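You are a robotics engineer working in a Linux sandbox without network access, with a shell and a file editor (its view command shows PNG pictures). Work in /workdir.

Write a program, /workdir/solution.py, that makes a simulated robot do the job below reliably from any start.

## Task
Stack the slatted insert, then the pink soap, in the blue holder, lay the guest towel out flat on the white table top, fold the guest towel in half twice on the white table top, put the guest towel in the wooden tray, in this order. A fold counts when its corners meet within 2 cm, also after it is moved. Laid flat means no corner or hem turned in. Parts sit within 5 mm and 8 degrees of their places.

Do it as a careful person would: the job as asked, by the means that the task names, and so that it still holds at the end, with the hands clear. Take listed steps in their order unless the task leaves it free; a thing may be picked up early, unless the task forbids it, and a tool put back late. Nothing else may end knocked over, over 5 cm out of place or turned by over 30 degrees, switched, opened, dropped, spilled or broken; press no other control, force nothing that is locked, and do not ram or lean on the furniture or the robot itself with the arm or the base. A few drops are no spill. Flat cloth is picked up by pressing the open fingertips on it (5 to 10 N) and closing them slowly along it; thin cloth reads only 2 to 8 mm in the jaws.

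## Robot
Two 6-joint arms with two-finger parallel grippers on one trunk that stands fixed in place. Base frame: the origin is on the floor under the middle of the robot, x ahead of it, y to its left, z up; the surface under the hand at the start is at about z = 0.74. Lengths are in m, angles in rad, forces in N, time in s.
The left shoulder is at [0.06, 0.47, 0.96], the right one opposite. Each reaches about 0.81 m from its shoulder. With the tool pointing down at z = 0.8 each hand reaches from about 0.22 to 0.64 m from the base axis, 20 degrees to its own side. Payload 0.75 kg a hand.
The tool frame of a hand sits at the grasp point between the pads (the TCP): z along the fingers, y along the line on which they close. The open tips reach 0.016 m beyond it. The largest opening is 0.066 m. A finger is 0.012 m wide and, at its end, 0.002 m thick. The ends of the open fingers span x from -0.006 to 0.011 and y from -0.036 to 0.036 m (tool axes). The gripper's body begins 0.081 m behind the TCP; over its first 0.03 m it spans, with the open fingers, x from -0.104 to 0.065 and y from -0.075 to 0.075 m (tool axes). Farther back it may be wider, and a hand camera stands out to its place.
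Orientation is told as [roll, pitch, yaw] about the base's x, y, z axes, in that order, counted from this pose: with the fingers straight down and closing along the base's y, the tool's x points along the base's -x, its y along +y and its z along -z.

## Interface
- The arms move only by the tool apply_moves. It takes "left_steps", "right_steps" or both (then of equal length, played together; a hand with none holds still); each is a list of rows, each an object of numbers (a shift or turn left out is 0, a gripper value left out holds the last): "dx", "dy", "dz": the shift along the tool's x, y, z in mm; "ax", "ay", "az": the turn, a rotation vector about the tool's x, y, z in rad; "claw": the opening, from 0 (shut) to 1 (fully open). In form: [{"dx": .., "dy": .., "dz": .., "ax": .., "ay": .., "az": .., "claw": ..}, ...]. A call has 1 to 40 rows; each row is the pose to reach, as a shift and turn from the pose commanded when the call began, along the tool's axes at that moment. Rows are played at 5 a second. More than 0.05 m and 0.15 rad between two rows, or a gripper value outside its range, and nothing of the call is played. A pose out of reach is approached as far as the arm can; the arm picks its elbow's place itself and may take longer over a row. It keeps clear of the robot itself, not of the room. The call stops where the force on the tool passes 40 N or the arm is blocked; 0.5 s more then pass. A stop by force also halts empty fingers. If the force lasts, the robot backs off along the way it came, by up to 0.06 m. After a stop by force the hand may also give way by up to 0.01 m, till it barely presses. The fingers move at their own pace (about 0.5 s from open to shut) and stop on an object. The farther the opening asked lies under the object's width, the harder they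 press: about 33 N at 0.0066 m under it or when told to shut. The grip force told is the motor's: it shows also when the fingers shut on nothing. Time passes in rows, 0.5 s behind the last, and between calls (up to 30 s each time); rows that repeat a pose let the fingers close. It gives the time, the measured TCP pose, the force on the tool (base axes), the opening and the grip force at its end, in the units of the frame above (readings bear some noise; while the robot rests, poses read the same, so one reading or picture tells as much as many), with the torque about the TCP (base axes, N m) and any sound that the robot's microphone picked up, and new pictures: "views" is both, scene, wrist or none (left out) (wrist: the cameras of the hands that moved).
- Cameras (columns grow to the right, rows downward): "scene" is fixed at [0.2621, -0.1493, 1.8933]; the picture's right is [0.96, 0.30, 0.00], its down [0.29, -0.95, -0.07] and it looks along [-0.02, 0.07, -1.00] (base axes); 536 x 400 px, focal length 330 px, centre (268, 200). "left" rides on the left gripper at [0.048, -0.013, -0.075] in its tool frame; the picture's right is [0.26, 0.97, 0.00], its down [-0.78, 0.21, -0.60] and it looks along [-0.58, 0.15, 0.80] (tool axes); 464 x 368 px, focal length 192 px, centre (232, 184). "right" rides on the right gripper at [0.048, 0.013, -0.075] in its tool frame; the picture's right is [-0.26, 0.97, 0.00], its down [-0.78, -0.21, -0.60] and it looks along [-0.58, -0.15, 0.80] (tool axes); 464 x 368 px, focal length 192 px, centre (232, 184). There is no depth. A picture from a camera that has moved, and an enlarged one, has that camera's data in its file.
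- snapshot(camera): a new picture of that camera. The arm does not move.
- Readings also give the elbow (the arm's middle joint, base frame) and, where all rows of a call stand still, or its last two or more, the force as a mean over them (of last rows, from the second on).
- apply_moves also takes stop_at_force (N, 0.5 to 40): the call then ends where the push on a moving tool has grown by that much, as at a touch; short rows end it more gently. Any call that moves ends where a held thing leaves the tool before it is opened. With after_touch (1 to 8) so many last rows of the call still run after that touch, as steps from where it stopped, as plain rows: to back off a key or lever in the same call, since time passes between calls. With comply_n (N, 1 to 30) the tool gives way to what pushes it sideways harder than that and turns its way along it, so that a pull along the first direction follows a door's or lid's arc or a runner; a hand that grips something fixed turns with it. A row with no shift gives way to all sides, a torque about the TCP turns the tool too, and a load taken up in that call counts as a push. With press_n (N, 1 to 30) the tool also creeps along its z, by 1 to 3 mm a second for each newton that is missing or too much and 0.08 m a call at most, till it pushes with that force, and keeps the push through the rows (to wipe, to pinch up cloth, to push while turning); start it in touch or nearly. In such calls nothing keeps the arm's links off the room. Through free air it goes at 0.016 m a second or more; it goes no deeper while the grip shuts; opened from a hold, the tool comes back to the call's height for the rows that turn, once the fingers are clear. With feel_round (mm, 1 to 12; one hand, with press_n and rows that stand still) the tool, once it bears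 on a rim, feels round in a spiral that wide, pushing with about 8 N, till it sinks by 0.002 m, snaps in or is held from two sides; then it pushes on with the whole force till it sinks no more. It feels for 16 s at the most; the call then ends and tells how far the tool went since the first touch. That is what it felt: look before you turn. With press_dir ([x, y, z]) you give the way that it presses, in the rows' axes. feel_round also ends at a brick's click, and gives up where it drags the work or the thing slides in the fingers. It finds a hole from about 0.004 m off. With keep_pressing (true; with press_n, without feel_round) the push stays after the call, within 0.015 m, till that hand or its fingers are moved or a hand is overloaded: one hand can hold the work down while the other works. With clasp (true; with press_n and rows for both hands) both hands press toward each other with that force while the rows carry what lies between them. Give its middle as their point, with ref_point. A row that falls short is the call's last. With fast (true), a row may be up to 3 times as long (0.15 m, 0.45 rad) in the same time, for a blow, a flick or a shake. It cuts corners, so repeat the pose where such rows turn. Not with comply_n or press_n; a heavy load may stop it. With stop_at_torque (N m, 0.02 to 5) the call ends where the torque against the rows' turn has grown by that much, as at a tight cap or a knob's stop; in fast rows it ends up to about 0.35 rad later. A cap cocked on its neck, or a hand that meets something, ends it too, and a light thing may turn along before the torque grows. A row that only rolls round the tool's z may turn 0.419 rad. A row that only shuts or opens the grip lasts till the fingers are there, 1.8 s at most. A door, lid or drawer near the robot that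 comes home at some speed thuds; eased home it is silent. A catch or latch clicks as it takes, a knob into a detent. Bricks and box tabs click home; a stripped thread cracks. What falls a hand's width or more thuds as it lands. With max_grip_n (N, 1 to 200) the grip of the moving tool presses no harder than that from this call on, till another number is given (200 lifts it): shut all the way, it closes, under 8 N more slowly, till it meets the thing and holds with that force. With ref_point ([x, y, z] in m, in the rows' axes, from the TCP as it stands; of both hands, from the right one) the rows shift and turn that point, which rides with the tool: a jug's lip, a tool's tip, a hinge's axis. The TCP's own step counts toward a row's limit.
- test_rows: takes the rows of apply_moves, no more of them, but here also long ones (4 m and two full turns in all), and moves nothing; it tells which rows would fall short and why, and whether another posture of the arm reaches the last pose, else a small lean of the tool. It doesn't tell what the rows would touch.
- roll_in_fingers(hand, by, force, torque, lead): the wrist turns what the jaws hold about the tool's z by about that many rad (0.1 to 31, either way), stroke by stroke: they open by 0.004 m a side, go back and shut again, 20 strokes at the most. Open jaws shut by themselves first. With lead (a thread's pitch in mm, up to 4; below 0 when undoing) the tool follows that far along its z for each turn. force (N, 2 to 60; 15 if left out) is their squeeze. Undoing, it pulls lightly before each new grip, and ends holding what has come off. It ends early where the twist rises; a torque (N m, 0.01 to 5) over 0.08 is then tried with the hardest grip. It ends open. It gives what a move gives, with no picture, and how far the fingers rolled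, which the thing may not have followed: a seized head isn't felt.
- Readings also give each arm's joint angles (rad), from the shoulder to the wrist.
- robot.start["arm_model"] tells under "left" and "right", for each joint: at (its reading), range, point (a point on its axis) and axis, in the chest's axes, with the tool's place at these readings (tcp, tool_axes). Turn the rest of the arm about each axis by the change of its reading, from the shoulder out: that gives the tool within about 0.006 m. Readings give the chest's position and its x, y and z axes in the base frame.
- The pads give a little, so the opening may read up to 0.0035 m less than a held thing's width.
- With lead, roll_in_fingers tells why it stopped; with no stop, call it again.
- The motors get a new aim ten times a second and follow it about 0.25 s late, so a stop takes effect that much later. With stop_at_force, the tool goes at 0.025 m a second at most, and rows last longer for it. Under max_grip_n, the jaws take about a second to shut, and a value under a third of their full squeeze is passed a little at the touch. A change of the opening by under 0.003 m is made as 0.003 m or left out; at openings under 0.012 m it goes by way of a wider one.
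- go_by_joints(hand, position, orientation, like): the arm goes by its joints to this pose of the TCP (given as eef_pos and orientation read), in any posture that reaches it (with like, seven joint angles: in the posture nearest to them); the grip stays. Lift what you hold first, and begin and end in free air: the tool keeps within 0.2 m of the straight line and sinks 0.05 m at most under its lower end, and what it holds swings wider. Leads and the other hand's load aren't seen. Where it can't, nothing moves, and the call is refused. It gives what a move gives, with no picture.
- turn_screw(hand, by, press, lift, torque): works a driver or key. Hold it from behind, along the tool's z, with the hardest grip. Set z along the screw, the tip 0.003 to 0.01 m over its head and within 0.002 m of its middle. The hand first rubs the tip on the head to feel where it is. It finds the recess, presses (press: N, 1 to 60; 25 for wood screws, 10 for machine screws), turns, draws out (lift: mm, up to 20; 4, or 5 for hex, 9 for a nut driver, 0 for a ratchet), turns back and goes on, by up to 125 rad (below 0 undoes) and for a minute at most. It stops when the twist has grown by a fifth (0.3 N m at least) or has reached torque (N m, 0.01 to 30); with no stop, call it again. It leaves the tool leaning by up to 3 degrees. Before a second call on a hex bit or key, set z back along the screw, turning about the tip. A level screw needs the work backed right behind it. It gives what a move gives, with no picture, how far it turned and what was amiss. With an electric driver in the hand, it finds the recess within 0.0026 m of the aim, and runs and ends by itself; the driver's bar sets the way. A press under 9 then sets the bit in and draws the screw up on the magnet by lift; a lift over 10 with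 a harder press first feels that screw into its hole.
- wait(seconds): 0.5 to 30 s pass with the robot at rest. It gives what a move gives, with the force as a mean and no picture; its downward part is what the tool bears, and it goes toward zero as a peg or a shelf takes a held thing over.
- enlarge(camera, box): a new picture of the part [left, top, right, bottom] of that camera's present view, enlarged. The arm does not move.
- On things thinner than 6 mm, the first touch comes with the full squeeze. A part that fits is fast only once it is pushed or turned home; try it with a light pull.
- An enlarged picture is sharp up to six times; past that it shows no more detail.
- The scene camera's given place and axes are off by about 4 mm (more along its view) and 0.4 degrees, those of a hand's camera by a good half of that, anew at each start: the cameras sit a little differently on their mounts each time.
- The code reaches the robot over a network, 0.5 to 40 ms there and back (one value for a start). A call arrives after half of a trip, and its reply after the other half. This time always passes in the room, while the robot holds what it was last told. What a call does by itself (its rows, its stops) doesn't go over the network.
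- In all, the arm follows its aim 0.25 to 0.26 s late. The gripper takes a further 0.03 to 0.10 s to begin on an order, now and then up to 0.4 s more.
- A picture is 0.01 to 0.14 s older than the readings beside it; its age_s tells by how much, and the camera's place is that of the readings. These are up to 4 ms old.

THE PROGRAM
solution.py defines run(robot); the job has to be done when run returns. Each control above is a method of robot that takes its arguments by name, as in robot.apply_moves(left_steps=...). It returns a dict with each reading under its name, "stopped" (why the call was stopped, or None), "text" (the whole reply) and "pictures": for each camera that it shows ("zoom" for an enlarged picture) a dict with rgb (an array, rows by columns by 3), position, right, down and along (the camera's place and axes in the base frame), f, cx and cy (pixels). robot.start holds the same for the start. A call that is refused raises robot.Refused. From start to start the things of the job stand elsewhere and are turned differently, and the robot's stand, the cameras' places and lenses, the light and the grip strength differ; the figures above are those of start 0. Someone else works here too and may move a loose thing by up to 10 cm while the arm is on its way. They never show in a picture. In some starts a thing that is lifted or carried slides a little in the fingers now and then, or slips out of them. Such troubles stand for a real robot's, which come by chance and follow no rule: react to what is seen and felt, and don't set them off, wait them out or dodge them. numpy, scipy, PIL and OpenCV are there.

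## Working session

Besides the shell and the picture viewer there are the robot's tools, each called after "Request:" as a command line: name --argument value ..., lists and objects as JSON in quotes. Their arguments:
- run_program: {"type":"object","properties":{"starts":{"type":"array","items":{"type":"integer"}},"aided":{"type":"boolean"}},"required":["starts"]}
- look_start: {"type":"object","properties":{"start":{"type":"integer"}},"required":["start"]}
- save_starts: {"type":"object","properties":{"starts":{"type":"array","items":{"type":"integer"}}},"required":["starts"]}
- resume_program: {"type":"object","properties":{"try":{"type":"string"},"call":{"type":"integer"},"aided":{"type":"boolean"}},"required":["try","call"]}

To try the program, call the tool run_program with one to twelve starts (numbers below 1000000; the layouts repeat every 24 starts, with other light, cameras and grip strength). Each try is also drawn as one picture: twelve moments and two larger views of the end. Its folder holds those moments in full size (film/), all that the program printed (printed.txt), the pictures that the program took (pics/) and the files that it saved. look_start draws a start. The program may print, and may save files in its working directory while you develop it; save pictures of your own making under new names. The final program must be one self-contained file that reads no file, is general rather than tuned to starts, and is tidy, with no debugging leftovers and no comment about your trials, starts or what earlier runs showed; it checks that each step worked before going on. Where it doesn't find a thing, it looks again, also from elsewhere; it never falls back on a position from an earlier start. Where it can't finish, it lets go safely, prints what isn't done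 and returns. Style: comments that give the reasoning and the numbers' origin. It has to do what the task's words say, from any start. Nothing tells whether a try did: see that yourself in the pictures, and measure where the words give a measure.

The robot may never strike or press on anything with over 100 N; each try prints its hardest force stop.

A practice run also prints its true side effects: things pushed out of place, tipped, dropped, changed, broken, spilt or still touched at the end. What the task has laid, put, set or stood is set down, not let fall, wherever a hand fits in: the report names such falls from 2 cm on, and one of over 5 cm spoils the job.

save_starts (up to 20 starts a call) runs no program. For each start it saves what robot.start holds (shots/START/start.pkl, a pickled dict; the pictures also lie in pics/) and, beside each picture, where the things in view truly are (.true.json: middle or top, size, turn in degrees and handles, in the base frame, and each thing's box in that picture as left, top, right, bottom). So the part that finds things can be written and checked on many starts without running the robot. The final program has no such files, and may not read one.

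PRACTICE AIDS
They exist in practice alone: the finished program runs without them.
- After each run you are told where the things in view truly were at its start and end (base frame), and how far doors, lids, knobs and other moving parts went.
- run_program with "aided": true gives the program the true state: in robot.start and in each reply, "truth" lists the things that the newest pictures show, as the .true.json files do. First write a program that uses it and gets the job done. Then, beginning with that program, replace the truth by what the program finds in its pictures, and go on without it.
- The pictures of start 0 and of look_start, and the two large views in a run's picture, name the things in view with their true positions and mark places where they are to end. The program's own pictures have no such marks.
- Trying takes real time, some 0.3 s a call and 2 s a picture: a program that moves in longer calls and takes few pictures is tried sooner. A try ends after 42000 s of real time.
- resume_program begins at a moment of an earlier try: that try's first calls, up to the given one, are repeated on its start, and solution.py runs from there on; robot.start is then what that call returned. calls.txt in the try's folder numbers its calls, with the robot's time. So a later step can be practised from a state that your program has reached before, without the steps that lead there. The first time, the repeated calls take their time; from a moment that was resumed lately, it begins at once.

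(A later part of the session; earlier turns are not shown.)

```bash
cd /workdir; cat dev/parts/5_towel.py
```

```text
# ------------------------------------------------------------------ the towel

Tip = namedtuple('Tip', 'xy inward angle')
HALF_SPAN = 0.185  # of the hands on a long side: taut enough to hang flat, and too slack to draw a ridge in the hem
CORNER_DEPTH = 0.015  # a pinch nearer to the corner loses it, a deeper one leaves a kink


def tips(cloth):
    """The corners of an outline that are sharper than 115 degrees, judged over 25 mm to either side."""
    outline = cloth.outline
    back, ahead = np.roll(outline, 12, 0) - outline, np.roll(outline, -12, 0) - outline
    angles = np.arctan2(cross(ahead, back), np.sum(ahead * back, 1)) % (2 * np.pi)
    sharpest = np.min([np.roll(angles, k) for k in range(-12, 13)], 0)
    return [Tip(outline[k], heading(ahead[k]) + angles[k] / 2, angles[k])
            for k in np.flatnonzero((angles == sharpest) & (angles < 2.0))]


def hem_contrast(cloth, a, b):
    """How clearly an edge shows along the middle of the way from a to about b, where it shows least."""
    share, normal = np.linspace(0.3, 0.7, 30)[:, None], across(heading(b - a))
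    bows, skews = (g.reshape(-1, 1, 1) for g in np.meshgrid(np.linspace(-0.012, 0.012, 9), np.linspace(-0.03, 0.03, 21)))
    lines = a + share * (b - a) + (4 * share * (1 - share) * bows + share * skews) * normal
    light = [cloth.view.sample(cloth.view.light, lines + normal * side, cloth.z) for side in (-0.003, 0, 0.003)]
    return np.nan_to_num(np.ptp(np.reshape(light, (3, -1, 6, 5)).mean(3), axis=0)).min(1).max()


def lies_flat(cloth):
    """Whether the outline is the whole rectangle: full in area, with no side short and no corner missing."""
    corners = quadrangle(cloth.outline)
    sides = np.linalg.norm(np.roll(corners, -1, 0) - corners, axis=1)
    missing = cKDTree(cloth.outline).query(corners)[0]
    log('  sides', mm(sides), mm(missing))  #D
    return (area(cloth.outline) > 0.96 * TOWEL_LENGTH * TOWEL_WIDTH and missing.max() < 0.010 and
            np.all(sides > np.tile([TOWEL_LENGTH - 0.018, TOWEL_WIDTH - 0.008], 2)))


def lies_folded(cloth, folds):
    """Whether the outline has the size of so many clean folds. Corners that miss each other add
    half of the miss to the size across the crease, and all of it to the size along the crease."""
    spot, length, width = bounding_box(cloth.outline)
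    u, v = ((cloth.outline - spot[:2]) @ np.array([along(spot[2]), across(spot[2])]).T).T
    ends = [np.ptp(v[abs(u - side * (length / 2 - 0.025)) < 0.006]) for side in (-1, 1)]
    if folds == 1 and not all(0.126 < end < 0.145 for end in ends):
        return False
    least, most = {1: ((0.385, 0.125), (0.416, 0.155)), 2: ((0.180, 0.125), (0.215, 0.165))}[folds]
    return least[0] < length < most[0] and least[1] < width < most[1] and area(cloth.outline) > 0.85 * length * width


def prongs(view, corner):
    """Seen from the side, each layer of a folded corner ends in an upright edge, 4 mm tall like the cloth.
    Gives the direction across the line of sight, and the reach in that direction and the height of each such edge."""
    out, pitch = across(heading(corner - view.origin[:2])), 0.00025
    steps = np.arange(-0.04, 0.04, pitch)
    reach, height = np.meshgrid(steps, TABLE_Z + 0.015 + steps)
    mask = view.sample(view.mask('towel'), corner + reach[..., None] * out, height[..., None]) > 0.5
    profile = np.where(mask, reach, -1).max(1)
    upright = (abs(np.roll(profile, 2) - np.roll(profile, -2)) < 3.5 * pitch) & (profile > max(profile.max() - 0.026, -0.04))
    rows = np.flatnonzero(upright)
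    edges = [run for run in np.split(rows, np.flatnonzero(np.diff(rows) > 1) + 1) if len(run) * pitch > 0.001]
    layers = [part for run in edges for part in np.array_split(run, int(len(run) * pitch / 0.004 + 0.8))]
    return out, [(profile[part].mean(), steps[part].mean()) for part in layers]


def triangulated(sights, count):
    """Where so many corners lie against each other, from the prongs of those three sights that agree best; None if none do."""
    best = 0.0015, None
    for three in combinations([sight for sight in sights if len(sight[1]) < 7], 3):
        outs = np.array([out for out, _ in three])
        for choice in product(*(combinations(seen, count) for _, seen in three)):
            reach, height = np.moveaxis(choice - np.mean(choice, 1, keepdims=True), 2, 0)
            places = np.linalg.pinv(outs) @ reach
            misfit = abs(outs @ places - reach).max() * 2 + np.ptp(height, axis=0).max() / 4
            if misfit < best[0]:
                best = misfit, places.T
    log('  prongs', [len(s[1]) for s in sights], count, best[0] * 1000, best[1] is not None and mm(best[1][1:] - best[1][0]))  #D
    return best[1]


def nipping_pose(xy, z, way, gap):
    """Pointing along a way as flatly as the gripper's body allows, one finger over the other, with the lower tip at that place."""
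    half, lean = gap / 2 + 0.002, 0.9
    return pose(xy + along(way) * half * np.cos(lean), z + half * np.sin(lean), way - np.pi / 2, along(way) * lean)


class Towel:
    """Spreads, folds and stows the towel. It is worked with its long sides along y, where both hands reach it."""

    def __init__(self, arms, eyes):
        self.arms, self.eyes = arms, eyes
        self.tray = eyes.find(['tray'], ['tray'])['tray']
        self.middle = max(shell('tray', self.tray, 0)[:, 1].max() + TOWEL_LENGTH / 2 + 0.03, 0.0)
        self.near = max(0.255, eyes.near_edge + 0.012)  # nearer than that, the grippers would meet the robot's platform
        self.stack = None  # where the holder stands
        self.last_held = None
        self.folds = self.attempts = 0
        self.facing = 0.0  # about where the open end of the twice folded towel points
        log('zone', self.middle, self.near, eyes.left_edge)  #D

    def needs(self, holder, slack=0.0):
        """Whether a holder at that spot would be in the way of the fingers round the flat towel, or of the towel drawn to the left."""
        x, y, _ = shell('holder', holder, 0).min(0) + slack
        return x < (self.near + 0.33 if y < self.middle + 0.26 else 0.52)

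    def sight_tray(self):
        """Ties the right hand to the map by the tray, from two sides, as cloth is too vague for a first tie."""
        self.tray = self.eyes.find(['tray'], ['tray'])['tray']
        near_end = self.tray[:2] - along(wrap(self.tray[2], np.pi)) * 0.09
        for yaw in (0.0, 1.6):
            self.eyes.hover(RIGHT, pose(near_end, 0, yaw), 'tray', self.tray, height=0.13)
        return True

    def leaning_forward(self, hand, p):
        """The pose, leaning as far as the reach asks in the one way that keeps the fingertips level; or None."""
        leaned = (p + np.r_[0, 0, 0, 0, along(p[3]) * lean] for lean in np.arange(0, 0.7, 0.05))
        return next((q for q in leaned if reachable(hand, shifted(q, *-self.arms.bias[hand][6:]))), None)

    def pinching_pose(self, hand, tip):
        """Front towards the cloth, closing across the corner; where the reach asks for it, the hand
        turns away from its shoulder by up to 0.8 rad. None if that is not enough."""
        xy = tip.xy + along(tip.inward) * CORNER_DEPTH
        out = azimuth(hand, xy)
        if xy[0] < 0.24 or dist(xy, self.stack) < 0.09:
            return None
        yaws = out + np.linspace(np.clip(wrap(tip.inward - out), -2.7, 2.7), 0, 20)
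        poses = (self.leaning_forward(hand, pose(xy, TABLE_Z, yaw)) for yaw in yaws if abs(wrap(yaw - tip.inward)) < 0.8)
        return next((p for p in poses if p is not None and not self.on_rim(p)), None)

    def on_rim(self, p):
        """Whether an open fingertip would come down within 12 mm of the tray's rim."""
        fingers = p[:2] - self.tray[:2] + np.outer([-0.03, 0, 0.03], across(p[3]))
        outside = abs(fingers @ np.array([along(self.tray[2]), across(self.tray[2])]).T) - np.array(SHAPES['tray'][:2]) / 2
        return outside.max(1).max() > -0.018 and outside.max(1).min() < 0.012

    def approach(self, cloth, poses, gap):
        """Ties the hands to the cloth from above: a camera that leans far sees the edge too glancingly."""
        arms = self.arms
        over = {h: pose(p[:2] - p[4:] * 0.03, p[2] + 0.06, p[3], p[4:] / 3) for h, p in poses.items()}
        arms.move({h: [at_height(p, max(min(arms.aim[h][2], 0.90), 0.83)), p] for h, p in over.items()}, gap=gap)
        for h, p in poses.items():
            self.eyes.tie_to_cloth(h, cloth, p)

    def pinch(self, cloth, poses, layers=1):
        """Presses the open fingertips down, closes them, and makes sure that they hold cloth. A second
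        layer comes along only with the full opening and a press that keeps it from sliding under the first."""
        arms, (gap, force, least) = self.arms, (0.059, 6.0, 0.0015) if layers == 1 else (OPEN, 12.0, 0.007)
        self.approach(cloth, poses, gap)
        arms.move({h: shifted(p, dz=0.03) for h, p in poses.items()}, step=0.015)
        arms.move({h: shifted(p, dz=0.007 + 0.011 * np.linalg.norm(p[4:])) for h, p in poses.items()}, step=0.005)
        arms.bear(poses, force)
        log('  pinch', *[(h[0], mm(p), mm(arms.where(h) - p)[:3], arms.reply[h + '_contact_force'][2]) for h, p in poses.items()])  #D
        arms.jaws(poses, 0.0)
        arms.move({h: shifted(arms.aim[h], dz=0.02) for h in poses}, step=0.01)
        log('  gaps', mm([arms.gap(h) * 10 for h in poses]))  #D
        if any(arms.gap(h) < least for h in poses):
            raise Setback('the pinch did not take the cloth')

    def abreast(self, path, toe, half=HALF_SPAN):
        """Takes both hands side by side through some (x, z), their fronts turned inward by toe."""
        self.arms.move({h: [pose([x, self.middle + half * SIDE[h]], z, -toe * SIDE[h]) for x, z in path] for h in HANDS})

    def release(self, hands=HANDS):
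        arms, hands = self.arms, sorted(self.arms.holding & set(hands))
        self.last_held = np.mean([arms.aim[h][:2] for h in hands], 0)
        arms.move({h: at_height(arms.aim[h], min(arms.aim[h][2], 0.775)) for h in hands}, step=0.01)
        arms.jaws(hands, 0.04)
        arms.move({h: shifted(arms.aim[h], dz=0.04) for h in hands}, step=0.01)

    def join_in(self, hand, choose):
        """While one hand holds on, the other pinches the tip that choose finds in a new picture. False if there is none."""
        for _ in range(3):
            self.arms.park([hand])
            cloth = self.eyes.cloth(TABLE_Z + LAYER)
            check_cloth(cloth)  #D
            tip = cloth and choose(cloth)
            p = tip and self.pinching_pose(hand, tip)
            if p is None:
                break
            with suppress(Setback):
                self.pinch(cloth, {hand: p})
                return True
            self.arms.jaws([hand], OPEN)
        return False

    def take_diagonal(self, cloth):
        """Hangs the towel from a tip and draws it along the table. What trails last is a true corner, and if it lies
        a diagonal away (0.48, less the pinch and some slack), so is the held tip: then the right hand takes it too."""
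        arms, middle = self.arms, cloth.outline.mean(0)
        away_from = middle if self.last_held is None else self.last_held
        found = sorted(tips(cloth), key=lambda tip: -dist(tip.xy, away_from))
        choices = ((h, self.pinching_pose(h, tip)) for h in HANDS for tip in found + [Tip(middle, azimuth(h, middle), 0)])
        hand, p = next(((h, p) for h, p in choices if p is not None), (None, None))
        if hand is None:
            raise Setback('the towel is out of reach')
        self.last_held = p[:2]
        self.pinch(cloth, {hand: p})
        if hand == RIGHT:  # it can only bring the towel over to the left hand
            arms.move({RIGHT: [pose(p, 1.25, 1.2), pose([0.34, 0.0], 1.25, 1.2), pose([0.36, 0.16], 0.79, 1.2)]})
            return False
        path = [(0.34, 0.10, 1.25), (0.32, -0.11, 1.25), (0.32, -0.11, 1.22), (0.35, 0.12, 1.06), (0.39, 0.44, 0.80)]
        arms.move({LEFT: [pose((p[:2] + middle) / 2, 1.05, (p[3] - np.pi / 2) / 2)] + [pose(q, q[2], -np.pi / 2) for q in path]})

        def tail(drawn):
            tip = min(tips(drawn), key=lambda t: t.xy[1], default=None)
            log('  span', tip and (mm(dist(tip.xy, arms.aim[LEFT])), mm(tip.xy), mm(tip.angle)))  #D
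            return tip if tip and dist(tip.xy, arms.aim[LEFT]) > 0.44 else None

        return self.join_in(RIGHT, tail)

    def top_peak(self, cloth, hands):
        """Of the two corners that show when the diagonal is laid out, the one on the upper flap, and the hand nearer to it.
        Its long hem shows all the way to the other hand; lifting the lower flap instead would drape the upper one over it."""
        best = 0.065, None, None  # the weave alone gives up to 0.055
        for hand in hands:
            partner = self.arms.aim[OTHER[hand]][:2]
            for tip in tips(cloth):
                if abs(dist(tip.xy, partner) - TOWEL_LENGTH + 0.02) < 0.025 and abs(tip.xy[0] - partner[0]) > 0.13:
                    contrast = hem_contrast(cloth, tip.xy, partner)
                    log('  peak', hand, mm(tip.xy), mm(dist(tip.xy, partner)), mm(tip.angle), contrast, self.pinching_pose(hand, tip) is not None)  #D
                    if contrast > best[0] and tip.angle < 1.9:
                        best = contrast, hand, tip
        return best[1:]

    def take_long_side(self):
        """Goes from a hold on the diagonal to one on a long side. The lays start with a nearly level stretch
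        that brushes the hanging corners back; laying the other way brings the other flap to the top."""
        inward = [(0.45, 1.08), (0.56, 1.06), (0.56, 0.97), (0.51, 0.915), (0.39, 0.895), (0.265, 0.775)]
        outward = [(0.33, 1.08), (0.26, 1.06), (0.26, 0.97), (0.30, 0.915), (0.39, 0.90), (0.52, 0.775)]
        for path in (inward, outward) * 2:
            self.abreast([(x + self.near - 0.255, z) for x, z in path], np.pi / 2, half=0.222)
            cloth = self.eyes.cloth(TABLE_Z + LAYER)
            check_cloth(cloth)  #D
            hand, tip = self.top_peak(cloth, HANDS) if cloth else (None, None)
            if tip and self.pinching_pose(hand, tip) is not None:
                self.release([hand])
                return self.join_in(hand, lambda laid: self.top_peak(laid, [hand])[1])
        return False

    def lay_out(self, inward):
        """Hangs the towel from the long side that the hands hold, and draws it onto the table behind them."""
        path = [(0.18, 0.95), (0.29, 1.04), (0.29, 1.04), (0.29, 0.99), (0.16, 0.94), (0.02, 0.77), (0.01, 0.752)]
        if inward:
            self.abreast([(self.near + x, z) for x, z in path], np.pi / 4)
        else:
            self.abreast([(self.near + 0.28 - x, z) for x, z in path], 3 * np.pi / 4)

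    def side_to_lay_from(self, cloth):
        """For a towel that is nearly open: pinching poses for a long side with two clean corners, and whether it is the near
        one. What was just held is the likelier to be curled, so the other is preferred, unless its hem is tucked under."""
        choices, middle = [], cloth.outline.mean(0)
        full_width = bounding_box(cloth.outline)[2] > TOWEL_WIDTH - 0.008
        for a, b in combinations(sorted(tips(cloth), key=lambda tip: -tip.xy[1]), 2):
            centre = (a.xy + b.xy) / 2
            if abs(dist(a.xy, b.xy) - TOWEL_LENGTH + 0.008) < 0.018 and dist(centre, middle) > 0.08 and a.xy[1] - b.xy[1] > 0.25:
                poses = {LEFT: self.pinching_pose(LEFT, a), RIGHT: self.pinching_pose(RIGHT, b)}
                log('  pair', mm(a.xy), mm(b.xy), mm(dist(a.xy, b.xy)), a.angle, b.angle, [p is not None for p in poses.values()])  #D
                if all(p is not None for p in poses.values()):
                    fresh = self.last_held is None or dist(centre, self.last_held) > 0.1
                    choices.append((fresh == full_width, poses, centre[0] < middle[0]))
        return max(choices, key=lambda choice: choice[0], default=(0, None, None))[1:]

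    def spread(self, cloth):
        poses, near = self.side_to_lay_from(cloth) if area(cloth.outline) > 0.72 * TOWEL_LENGTH * TOWEL_WIDTH else (None, None)
        if poses:
            self.pinch(cloth, poses)
            self.lay_out(inward=near)
        elif self.take_diagonal(cloth) and self.take_long_side():
            self.lay_out(inward=True)
        self.release()

    def far_corners(self, cloth):
        _, _, right, left = quadrangle(cloth.outline)
        back = heading(right - left) - np.pi / 2
        poses = {h: self.pinching_pose(h, Tip(xy, back + SIDE[h] * np.pi / 4, 0)) for h, xy in zip(HANDS, (left, right))}
        return poses if all(p is not None for p in poses.values()) else None

    def corner_ahead(self, hand):
        """The corner of the lower layer, which a hand's camera sees just beyond the corner that the hand holds."""
        view, aim = self.eyes.view(hand), self.arms.aim[hand]
        edge = np.vstack(view.contours('towel') + [np.zeros((0, 2))])
        seen = view.ground(edge, TABLE_Z + LAYER) - aim[:2]
        seen = seen[(seen[:, 0] > 0.005) & (np.linalg.norm(seen, axis=1) < 0.2)]
        if len(seen) < 20:
            raise Setback('the lower layer does not show')
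        return aim[:2] + seen[np.argmax(seen @ [1, SIDE[hand]])]

    def fold_lengthwise(self, cloth, poses):
        """Lifts the far side, lays the lower half down as it hangs, and doubles back over it. A side that is
        simply turned over rolls its hem and springs out by 4 cm; this way the hem stays flat."""
        arms, toe = self.arms, 1.9
        self.pinch(cloth, poses)
        path = [(0.225, 0.82), (0.17, 1.03), (0.30, 1.03), (0.30, 1.03), (0.29, 1.0), (0.26, 0.985), (0.15, 0.98), (0.10, 0.93), (0.08, 0.90)]
        self.abreast([(self.near + x, z) for x, z in path], toe)
        for stages in ([(-0.118, 0.89), (-0.108, 0.85), (-0.07, 0.82), (-0.05, 0.80)], [(-0.025, 0.775), (-0.005, 0.756)]):
            lower = {h: self.corner_ahead(h) for h in HANDS}
            log('  lower', mm(list(lower.values())), mm(corners())); _S['z'] = corners()[..., -1]  #D
            middle = (lower[LEFT][1] + lower[RIGHT][1]) / 2
            arms.move({h: [pose([lower[h][0] + x, middle + HALF_SPAN * SIDE[h]], z, -toe * SIDE[h]) for x, z in stages]
                       for h in HANDS}, step=0.015)
        self.release()

    def fold_across(self, cloth):
        """Pinches both layers at the middle of the strip's left end, draws the strip to where the left hand
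        reaches its other end too, and turns it over like a page, the hand pitching along with the cloth."""
        arms = self.arms
        near_left, near_right, far_right, far_left = quadrangle(cloth.outline)
        left, right = (near_left + far_left) / 2, (near_right + far_right) / 2
        way = heading(right - left)

        def on_strip(end, ahead, z, pitch):  # 6 mm to the free side, which is the flatter one
            return pose(end + along(way) * ahead + across(way) * 0.006, z, way, along(way) * pitch)

        self.pinch(cloth, {LEFT: on_strip(left, 0.025, TABLE_Z + 0.006, 0.8)}, layers=2)
        way, right = -np.pi / 2, np.array([0.39, 0.11])
        arms.move({LEFT: [on_strip(left, -0.03, 0.78, 0.7), on_strip(right, -0.34, 0.86, 0.4)]})
        drawn = self.eyes.cloth(cloth.z)
        check_cloth(drawn)  #D
        if drawn is None:
            raise Setback('the strip does not show')
        near_left, near_right, far_right, far_left = quadrangle(drawn.outline[drawn.outline[:, 1] < drawn.outline[:, 1].min() + 0.12])
        right, way = (near_right + far_right) / 2, heading(far_right - near_right) - np.pi / 2
        log('  end', mm(right), way, arms.gap(LEFT))  #D
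        # Let go 37 mm short, the pleat between the fingers springs open and the end lands on the other.
        arms.move({LEFT: [on_strip(right, *stage) for stage in
                          ((-0.30, 0.88, 0.3), (-0.20, 0.89, -0.2), (-0.12, 0.86, -0.5), (-0.037, 0.79, -0.65))]})
        log('  low', mm(arms.where(LEFT) - arms.aim[LEFT]))  #D
        arms.jaws([LEFT], OPEN)
        arms.move({LEFT: on_strip(right, 0.0, 0.84, -0.45)}, step=0.01)
        arms.move({LEFT: on_strip(right, -0.03, 0.92, 0.0)})

    def shove(self, hand, cloth, goal):
        """Slides and turns the folded towel under 3 N from the open fingertips; its layers cling together and keep their places."""
        arms, spot = self.arms, bounding_box(cloth.outline)[0]
        turn = wrap(goal[2] - self.open_end(spot))
        yaw = azimuth(hand, spot) - turn / 2
        self.approach(cloth, {hand: pose(spot, TABLE_Z + 0.02, yaw)}, OPEN)
        arms.move({hand: pose(spot, TABLE_Z + 0.028, yaw)}, step=0.006)
        arms.bear([hand], 3.0)
        arms.move({hand: pose(goal, arms.aim[hand][2], yaw + turn)}, step=0.008, force=3.0)
        self.facing = goal[2]
        arms.move({hand: shifted(arms.aim[hand], dz=0.05)}, step=0.015)

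    def open_end(self, spot):
        """The heading from the second crease to the end where the four corners lie."""
        return self.facing + wrap(spot[2] - self.facing, np.pi)

    def corner_spread(self, cloth, in_tray):
        """The greatest distance between the corners, from low pictures taken on an arc round them; None if they do not
        show. On the table all four must; in the tray the camera looks over the rim, and the lowest ones may be hidden."""
        arms, (spot, length, width) = self.arms, bounding_box(cloth.outline)
        end, sights = self.open_end(spot), []
        corner = spot[:2] + along(end) * length / 2 + across(end) * width / 2
        hand, back, height, arc = ((RIGHT, 0.17, 0.047, [(0.45, 0.45), (0.95, 0.2)]) if in_tray else
                                   (LEFT, 0.22, 0.012, [(1.2, 0.45), (0.55, 0.45)]))
        for k, (bearing, lean) in enumerate(np.linspace(*arc, 4)):
            p = pose(corner - along(end - bearing) * back, TABLE_Z + height, end - bearing, along(end - bearing) * lean)
            if k == 0:
                arms.move({hand: at_height(p, 0.87)}, gap=OPEN)
            arms.move({hand: p}, step=0.015)
            self.eyes.view(hand)
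            v = self.eyes.view(hand, corner, 0.045)
            sights.append(prongs(v, corner))
            with open('low.pkl', 'ab') as o: _pk.dump((_S['n'], v.origin, v.axes, v.white, corner, end, corners()), o)  #D
        arms.park([hand])
        for count in (4, 3, 2) if in_tray else (4,):
            found = triangulated(sights, count)
            if found is not None:
                log('NOTE', 'M%d=%d' % (count, mm(max(dist(a, b) for a, b in combinations(found, 2)))))  #D
                return max(dist(a, b) for a, b in combinations(found, 2))
        log('NOTE', 'M?')  #D
        return None

    def start_over(self, cloth):
        """Gives up folds that do not count. The towel is then taken up by a free corner, away from the creases."""
        spot = bounding_box(cloth.outline)[0]
        free = self.open_end(spot) + 0.6 if self.folds == 2 else 1.0
        self.folds, self.last_held = 0, spot[:2] - along(free) * 0.12
        self.attempts += 1
        log('NOTE', 'REDO')  #D

    def nip(self, cloth, crease, way):
        """Slides the lower finger under the two creases and brings the upper one down on them."""
        arms, gap = self.arms, 0.05
        before = nipping_pose(crease - along(way) * 0.025, TABLE_Z + 0.005, way, gap)
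        arms.move({RIGHT: pose(before, 0.92, before[3], before[4:] / 3)})
        self.approach(cloth, {RIGHT: before}, gap)
        arms.move({RIGHT: shifted(before, dz=0.025)}, step=0.015)
        arms.move({RIGHT: before}, step=0.006)
        arms.settle(RIGHT)
        arms.bear([RIGHT], 0.5)
        table = TABLE_Z + 0.005 + arms.aim[RIGHT][2] - before[2]
        for depth in (0.016, 0.028):
            inside = crease + along(way) * depth
            arms.creep(RIGHT, nipping_pose(inside, table, way, gap), gap)
            for narrower in (0.038, 0.026, 0.016):  # by stages, so that the lower tip stays where it is
                arms.move({RIGHT: nipping_pose(inside, table + 0.002, way, narrower)}, step=0.003, gap=narrower)
            arms.jaws([RIGHT], 0.0)
            log('  nip', arms.gap(RIGHT) * 1000)  #D
            if arms.gap(RIGHT) > 0.0075:  # one crease reads 5 mm, both read 9 to 11
                return
        raise Setback('the jaws did not take all four layers')

    def carry(self, cloth):
        """Draws the towel by its creased long side low over the tray's rim; lifted clear, it would sag and bunch."""
        arms, (spot, _, width) = self.arms, bounding_box(cloth.outline)
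        end, ahead = self.open_end(spot), 0.015  # the open end drags more, so the grip is that much nearer to it
        self.nip(cloth, spot[:2] - across(end) * width / 2 + along(end) * ahead, end + np.pi / 2)
        arms.move({RIGHT: at_height(arms.aim[RIGHT], 0.805)}, step=0.015)
        self.tray = self.eyes.survey('scene', ['tray']).get('tray', self.tray)  # it may have been moved meanwhile
        axis = wrap(self.tray[2], np.pi)

        def over_tray(leftward, z, lean=0.9):
            return pose(self.tray[:2] + along(axis) * ahead + across(axis) * leftward, z, axis, across(axis) * lean)

        arms.move({RIGHT: over_tray(0.17, 0.805)}, step=0.015)
        log('  nip', arms.gap(RIGHT) * 1000)  #D
        if arms.gap(RIGHT) < 0.0055:
            raise Setback('the towel has slipped')
        arms.move({RIGHT: [over_tray(-0.03, 0.80), over_tray(-0.053, 0.775, 0.7)]}, step=0.012)
        arms.jaws([RIGHT], 0.03)
        arms.move({RIGHT: [over_tray(-0.08, 0.80, 0.7), over_tray(-0.10, 0.88, 0.4)]}, step=0.015)

    def step(self):
        """Takes the next step that the towel's look calls for. True once it is seen to lie folded in the tray."""
        cloth = self.eyes.find_cloth(TABLE_Z + LAYER * (1 + self.folds))
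        flat = lies_flat(cloth)
        rel(self.folds)  #D
        if self.folds and not lies_folded(cloth, self.folds):
            self.start_over(cloth)
        if self.folds == 2:
            return self.stow(cloth)
        poses = flat and self.far_corners(cloth)
        if self.folds == 1:
            self.fold_across(cloth)
            self.folds, self.facing = 2, -np.pi / 2
        elif poses:
            self.fold_lengthwise(cloth, poses)
            self.folds = 1
        else:
            self.spread(cloth)
        return False

    def stow(self, cloth):
        self.tray = self.eyes.find(['tray'], ['tray'])['tray']
        spot, axis = bounding_box(cloth.outline)[0], wrap(self.tray[2], np.pi)
        extent = abs((cloth.outline - self.tray[:2]) @ np.array([along(axis), across(axis)]).T).max(0)
        log('  extent', mm(extent), mm(wrap(spot[2] - axis, np.pi)))  #D
        if np.all(extent < np.array(SHAPES['tray'][:2]) / 2 - 0.006):  # inside its 6 mm walls
            if (self.corner_spread(cloth, in_tray=True) or 0.0) < 0.019:  # the task's 2 cm, less the error of measuring
                return True
            self.start_over(cloth)
            return False
        # Both hands reach the start of the carry, and the flat-lying gripper, 15 cm long, fits between towel and tray.
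        start = np.r_[0.40, max(0.04, self.tray[1] + (0.34 + (0.40 - self.tray[0]) * np.sin(axis)) / np.cos(axis)), axis / 2]
        beside = (spot - self.tray)[:2] @ across(axis)
        if abs(beside) < 0.07:
            self.shove(RIGHT, cloth, np.r_[self.tray[:2], axis])
        elif abs(wrap(self.open_end(spot) - start[2])) > 0.4 or spot[1] > start[1] + 0.03 or beside < 0.31:
            self.shove(LEFT if spot[1] > 0 else RIGHT, cloth, start)
        elif (self.corner_spread(cloth, in_tray=False) or 1.0) < min(0.016 + 0.001 * self.attempts, 0.019):
            self.carry(cloth)  # this adds a few millimetres, so the first attempts are held to a closer fit
        else:
            self.start_over(cloth)
        return False
```

```bash
cd /workdir; cat dev/x20.py; cat dev/parts/6_main.py; cat dev/parts/9_debug.py; cat dev/x17.py
```

```text
PTS = [('216_start3', 290), ('201_start3', 271), ('202_start7', 299), ('155_start10', 234), ('155_start5', 231), ('155_start9', 616)]
def rolled(p, angle):
    axes = Rot.from_euler('y', angle).as_matrix() @ frame(p)[1]
    lean = unit(axes[:2, 2]) * np.arccos(np.clip(-axes[2, 2], -1, 1))
    upright = Rot.from_rotvec([-lean[1], lean[0], 0]).as_matrix() @ axes @ DOWN
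    return pose(p, p[2], heading(upright[:, 0]), lean)
def ends(cloth):
    q = quadrangle(cloth.outline); return {LEFT: q[0], RIGHT: q[1]}, {LEFT: q[3], RIGHT: q[2]}
def wheel(self, cloth, goal):
    arms, spot = self.arms, bounding_box(cloth.outline)[0]
    spot[2] = spot[2] % np.pi - np.pi
    def on(h, s, z, share): return pose(s[:2] - along(s[2]) * SIDE[h] * (0.115 + .006 * share), z, s[2] - SIDE[h] * .6 + .8, along(-SIDE[h] * .9) * (.3 if h == LEFT else .6))
    start = {h: on(h, spot, TABLE_Z + .01, 0) for h in HANDS}
    self.approach(cloth, start, 0.012)
    arms.move({h: shifted(p, dz=.008) for h, p in start.items()}, step=.008)
    arms.bear(HANDS, 3.0)
    arms.move({h: [on(h, spot + (goal - spot) * k, arms.aim[h][2], k) for k in np.linspace(0, 1, 7)[1:]] for h in HANDS}, step=.01, force=3.0)
    log('  wheeled', [mm((arms.where(h) - arms.aim[h])[:3]) for h in HANDS], [arms.reply[h + '_contact_force'] for h in HANDS])
    arms.move({h: shifted(arms.aim[h], dz=.05) for h in HANDS}, step=.015)
def fold2(self, cloth):
    arms = self.arms
    if abs(bounding_box(cloth.outline)[0][2]) > .5:
        wheel(self, cloth, np.array([.445, .04, 0.0]))
        cloth = self.eyes.find_cloth(cloth.z); log('NOTE turned', mm(bounding_box(cloth.outline)[0]), mm(corners()))
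    near, far = ends(cloth)
    def on(h, end, ahead, z, roll=0): return rolled(pose(end[h] + [ahead, -SIDE[h] * V['depth']], z, -SIDE[h] * np.pi / 2, [0, -SIDE[h] * V['lean']]), roll)
    self.pinch(cloth, {h: on(h, near, V['side'], TABLE_Z + .006) for h in HANDS}, layers=2)
    for h in HANDS: self.eyes.view(h)
    arms.move({h: [on(h, near, .02, .80), on(h, near, .02, .87, .1)] for h in HANDS})
    drawn = self.eyes.cloth(cloth.z); o = drawn.outline
    far = ends(drawn._replace(outline=o[o[:, 0] > o[:, 0].max() - .12]))[1]; log('  far', mm(list(far.values())), mm(corners()))
    arms.move({h: [on(h, far, *s) for s in ((-.22, .875, .2), (-.14, .85, .4), (-V['short'], V['z'], V['roll']))] for h in HANDS}, step=.02)
    for h in HANDS: self.eyes.view(h)
    rel(2)
    arms.jaws(HANDS, .05)
    for h in HANDS: self.eyes.view(h)
    arms.move({h: [on(h, far, 0, V['z'] + .005, .2), on(h, far, 0, .84, 0)] for h in HANDS}, step=0.012)
Towel.fold_across = fold2
def lies_folded(c, n): return True
V = dict(side=.031, depth=.018, short=.055, z=.775, roll=.5, lean=.65)
def run(robot):
    arms, eyes, towel, stack = revive(robot, *which(robot, PTS)); towel.attempts = 0
    v = variant(VS); V.update(v); log('VAR', v)
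    persist(arms, towel.step, 1); c = eyes.find_cloth(.752); rel(2)
VS = [dict(side=.04, depth=.022, short=.062)]
# ------------------------------------------------------------------ the job

def persist(arms, step, tries):
    """Repeats a step till it sees its work done."""
    for _ in range(tries):
        try:
            if step():
                return True
        except (Setback, arms.robot.Refused) as setback:
            print('Setback:', setback)
            log('SETBACK', setback)  #D
            arms.let_go()
    return False


def work(arms):
    """Does the stages in their order, and gives the names of those that are not done."""
    eyes = Eyes(arms)
    towel = Towel(arms, eyes)
    stack = Stack(arms, eyes, towel)
    _S.update(arms=arms, objs=[eyes, towel, stack])  #D
    stages = [('the insert in the holder', lambda: stack.seat('insert'), 12),
              ('the soap on the insert', lambda: stack.seat('soap'), 12),
              ('sighting the tray', towel.sight_tray, 4),
              ('the towel laid out, folded twice and in the tray', towel.step, 80)]
    undone = [name for name, *_ in dropwhile(lambda stage: persist(arms, *stage[1:]), stages)]
    report()  #D
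    at_home = persist(arms, stack.bring_home, 4)
    report()  #D
    if not undone and not persist(arms, lambda: stack.seat('soap', 0.0045), 4):
        undone.append('the soap still in its place')
    return undone if at_home else undone + ['the holder back where it stood']


def run(robot):
    robot = spy(robot)  #D
    arms = Arms(robot)
    try:
        undone = work(arms)
    except (Setback, robot.Refused) as setback:
        undone = [f'the job ({setback})']
    arms.let_go()
    print('Not done: ' + '; '.join(undone) if undone else 'Done.')
import pickle as _pk
np.set_printoptions(precision=3, suppress=True, linewidth=200)
_T, _S = {}, {'t': 0, 'n': 0}
_N = {'holder': 'soap holder', 'insert': 'slatted insert', 'soap': 'guest soap', 'tray': 'wooden tray'}
def mm(v): return (np.asarray(v) * 1000).round().astype(int).tolist()
def log(*a):
    with open('log.txt', 'a') as f: print('%d/%.0f' % (_S['n'], _S['t']), *[round(float(x), 3) if isinstance(x, float) else x for x in a], file=f)
class spy:
    def __init__(s, r): s.r = r; s.start = r.start; s.Refused = r.Refused
    def __getattr__(s, k):
        def f(**a):
            z = getattr(s.r, k)(**a); _S['n'] += 1; _S['t'] = z.get('time_s', _S['t']); _T.update({t['name']: t for t in z.get('truth') or []})
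            for c, p in (z.get('pictures') or {}).items():
                q = {k: v for k, v in p.items() if k != 'rgb'}; q['png'] = cv2.imencode('.jpg', np.asarray(p['rgb'])[..., ::-1], [1, 95])[1]; q['truth'] = z.get('truth')
                with open('pics.pkl', 'ab') as o: _pk.dump((_S['n'], a.get('camera', c), c == 'zoom', q), o)
            a_ = _S.get('arms')
            if a_ and k == 'snapshot':
                with open('state.pkl', 'ab') as o: _pk.dump((_S['n'], {k: v for k, v in vars(a_).items() if k not in ('robot', 'reply')}, [{k: v for k, v in vars(x).items() if k not in ('robot', 'arms', 'eyes', 'towel', 'whole', 'grid')} for x in _S.get('objs', [])]), o)
            return z
        return f
def true(n):
    t = _T.get(_N[n]); return None if t is None else np.r_[t['centre'][:2], np.radians(t['yaw']) + (np.pi / 2 if n == 'tray' else 0)]
def check(camera, best):
    log('survey', camera, *['%s %s %.2f%s' % (n[0], mm(s), sc, '' if true(n) is None else ' e%s' % mm(np.r_[s[:2] - true(n)[:2], wrap(s[2] - true(n)[2], np.pi)])) for n, (s, sc) in best.items()])
def report():
    if true('holder') is not None:
        print('t%.0f' % _S['t'], *['%s %s z%.3f' % (n, mm(mismatch(true(n), true('holder'))), _T[_N[n]]['centre'][2]) for n in ('insert', 'soap') if true(n) is not None])
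def check_cloth(c):
    t = _T.get('guest towel')
    if c: log('cloth', area(c.outline) / TOWEL_LENGTH / TOWEL_WIDTH, mm(bounding_box(c.outline)[0]), mm(bounding_box(c.outline)[1:]), *([] if t is None else ['TRUE', t.get('lies_open'), mm(t['own_corners'])]))
def revive(robot, run=None, call=None):
    robot = spy(robot); arms = Arms(robot); p = Arms.park; Arms.park = lambda *a, **k: None
    eyes = Eyes(arms); Arms.park = p; towel = Towel.__new__(Towel); towel.arms, towel.eyes = arms, eyes; stack = Stack(arms, eyes, towel)
    if run:
        with open(f'/workdir/runs/{run}/state.pkl', 'rb') as f:
            while True:
                n, a, objs = _pk.load(f)
                if n in (call - 1, call): break
        vars(arms).update(a)
        for x, o in zip((eyes, towel, stack), objs): vars(x).update(o)
        _S['n'] += call
    _S.update(arms=arms, objs=[eyes, towel, stack]); return arms, eyes, towel, stack
def corners(): return np.array(_T['guest towel']['own_corners']) if 'guest towel' in _T else np.zeros(1)
def variant(V):
    import os
    f = '/workdir/dev/counter'; n = int(open(f).read()) if os.path.exists(f) else 0
    open(f, 'w').write(str(n + 1)); return V[n % len(V)]
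def rel(tag=''):
    c = corners()
    if c.ndim < 2 or tag == 0: return
    if tag == 1:
        c = np.c_[c, _S.get('z', c[:, 2])][np.argsort(c[:, 1])]; r, l = (p[np.argsort(p[:, 3])][:, :3] for p in (c[:2], c[2:])); log('  FOLD1 right', mm(r[1] - r[0]), 'left', mm(l[1] - l[0])); return
    c = c[np.argsort(c[:, 2])]
    log('  REL', tag, mm(c[0]), mm(c[1:] - c[0]), 'max', mm(max(dist(a, b) for a, b in combinations(c, 2))))
def peek(eyes, h, tag):
    eyes.view(h); eyes.view('scene', eyes.arms.aim[h], .2); log('  peek', tag, mm(eyes.arms.where(h)), mm(eyes.arms.where(h) - eyes.arms.aim[h]), mm(corners()))
def which(robot, points):
    h = next((t for t in robot.start.get('truth') or [] if t['name'] == 'white table top'), None); t = robot.start['time_s']
    def when(p): return next(float(re.findall(r'[\d.]+', l)[1]) for l in open(f'/workdir/runs/{p[0]}/calls.txt') if re.findall(r'\d+', l)[:1] == [str(p[1])])
    import re
    return min(points, key=lambda p: abs(when(p) - t))
def widths(c):
    s, l, w = bounding_box(c.outline); d = (c.outline - s[:2]) @ np.array([along(s[2] % np.pi), across(s[2] % np.pi)]).T
    log('  widths', mm([np.ptp(d[abs(d[:, 0] - k * (l / 2 - .022)) < .006, 1]) for k in (-1, -.8, -.4, 0, .4, .8, 1)]), mm(l))
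PTS = [('198_start3', 240), ('198_start7', 266), ('198_start12', 196), ('155_start1', 193), ('155_start4', 273), ('155_start14', 233), ('155_start9', 288)]
def fold1(self, cloth, poses):
    arms, toe, half = self.arms, V['toe'], V['half']
    self.pinch(cloth, poses)
    path = [(0.225, 0.82), (0.17, 1.03), (0.30, 1.03), (0.30, 1.03), (0.29, 1.0), (0.26, 0.985), (0.15, 0.98), (0.10, 0.93), (0.08, 0.90)]
    self.abreast([(self.near + x, z) for x, z in path], toe, half)
    for stages in ([(-0.118, 0.89), (-0.108, 0.85), (-0.07, 0.82), (-0.05, 0.80)], [(-0.025, 0.775), (V['dx'], 0.756)]):
        lower = {h: self.corner_ahead(h) for h in HANDS}
        log('  lower', mm(list(lower.values())), mm(corners())); _S['z'] = corners()[..., -1]
        middle = (lower[LEFT][1] + lower[RIGHT][1]) / 2 + V['dy']
        arms.move({h: [pose([lower[h][0] + x, middle + half * SIDE[h]], z, -toe * SIDE[h]) for x, z in stages] for h in HANDS}, step=0.015)
    for h in HANDS: self.eyes.view(h)
    rel(1); log('NOTE span', mm([(arms.where(h) - arms.aim[h])[:2] for h in HANDS]))
    self.release()
def fold2(self, cloth):
    arms = self.arms; widths(cloth)
    near_left, near_right, far_right, far_left = quadrangle(cloth.outline)
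    left, right = (near_left + far_left) / 2, (near_right + far_right) / 2
    way = heading(right - left)
    def on_strip(end, ahead, z, pitch): return pose(end + along(way) * ahead + across(way) * .006, z, way, along(way) * pitch)
    self.pinch(cloth, {LEFT: on_strip(left, V['depth'], TABLE_Z + 0.006, .8)}, layers=2)
    way, right = -np.pi / 2, np.array([0.39, 0.11])
    arms.move({LEFT: [on_strip(left, -0.03, 0.78, .7), on_strip(right, -0.34, 0.86, 0.4)]})
    drawn = self.eyes.cloth(cloth.z)
    near_left, near_right, far_right, far_left = quadrangle(drawn.outline[drawn.outline[:, 1] < drawn.outline[:, 1].min() + 0.12])
    right, way = (near_right + far_right) / 2, heading(far_right - near_right) - np.pi / 2
    arms.move({LEFT: [on_strip(right, *stage) for stage in ((-0.30, 0.88, 0.3), (-0.20, 0.89, -0.2), (-0.12, 0.86, -0.5), (-V['short'], .79, -0.65))]})
    arms.jaws([LEFT], OPEN)
    arms.move({LEFT: on_strip(right, 0, .84, -0.45)}, step=0.01)
    arms.move({LEFT: on_strip(right, -0.03, 0.92, 0.0)})
Towel.fold_lengthwise, Towel.fold_across = fold1, fold2
_lf = lies_folded
def lies_folded(c, n): return True
V = dict(toe=1.9, half=.185, dx=-.005, dy=0, depth=.018, short=.036)
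def run(robot):
    arms, eyes, towel, stack = revive(robot, *which(robot, PTS)); towel.attempts = 0
    v = variant(VS); V.update(v); log('VAR', v)
    persist(arms, towel.step, 2 - towel.folds); c = eyes.find_cloth(.752); rel(towel.folds)
VS = [dict(half=.192)]
```

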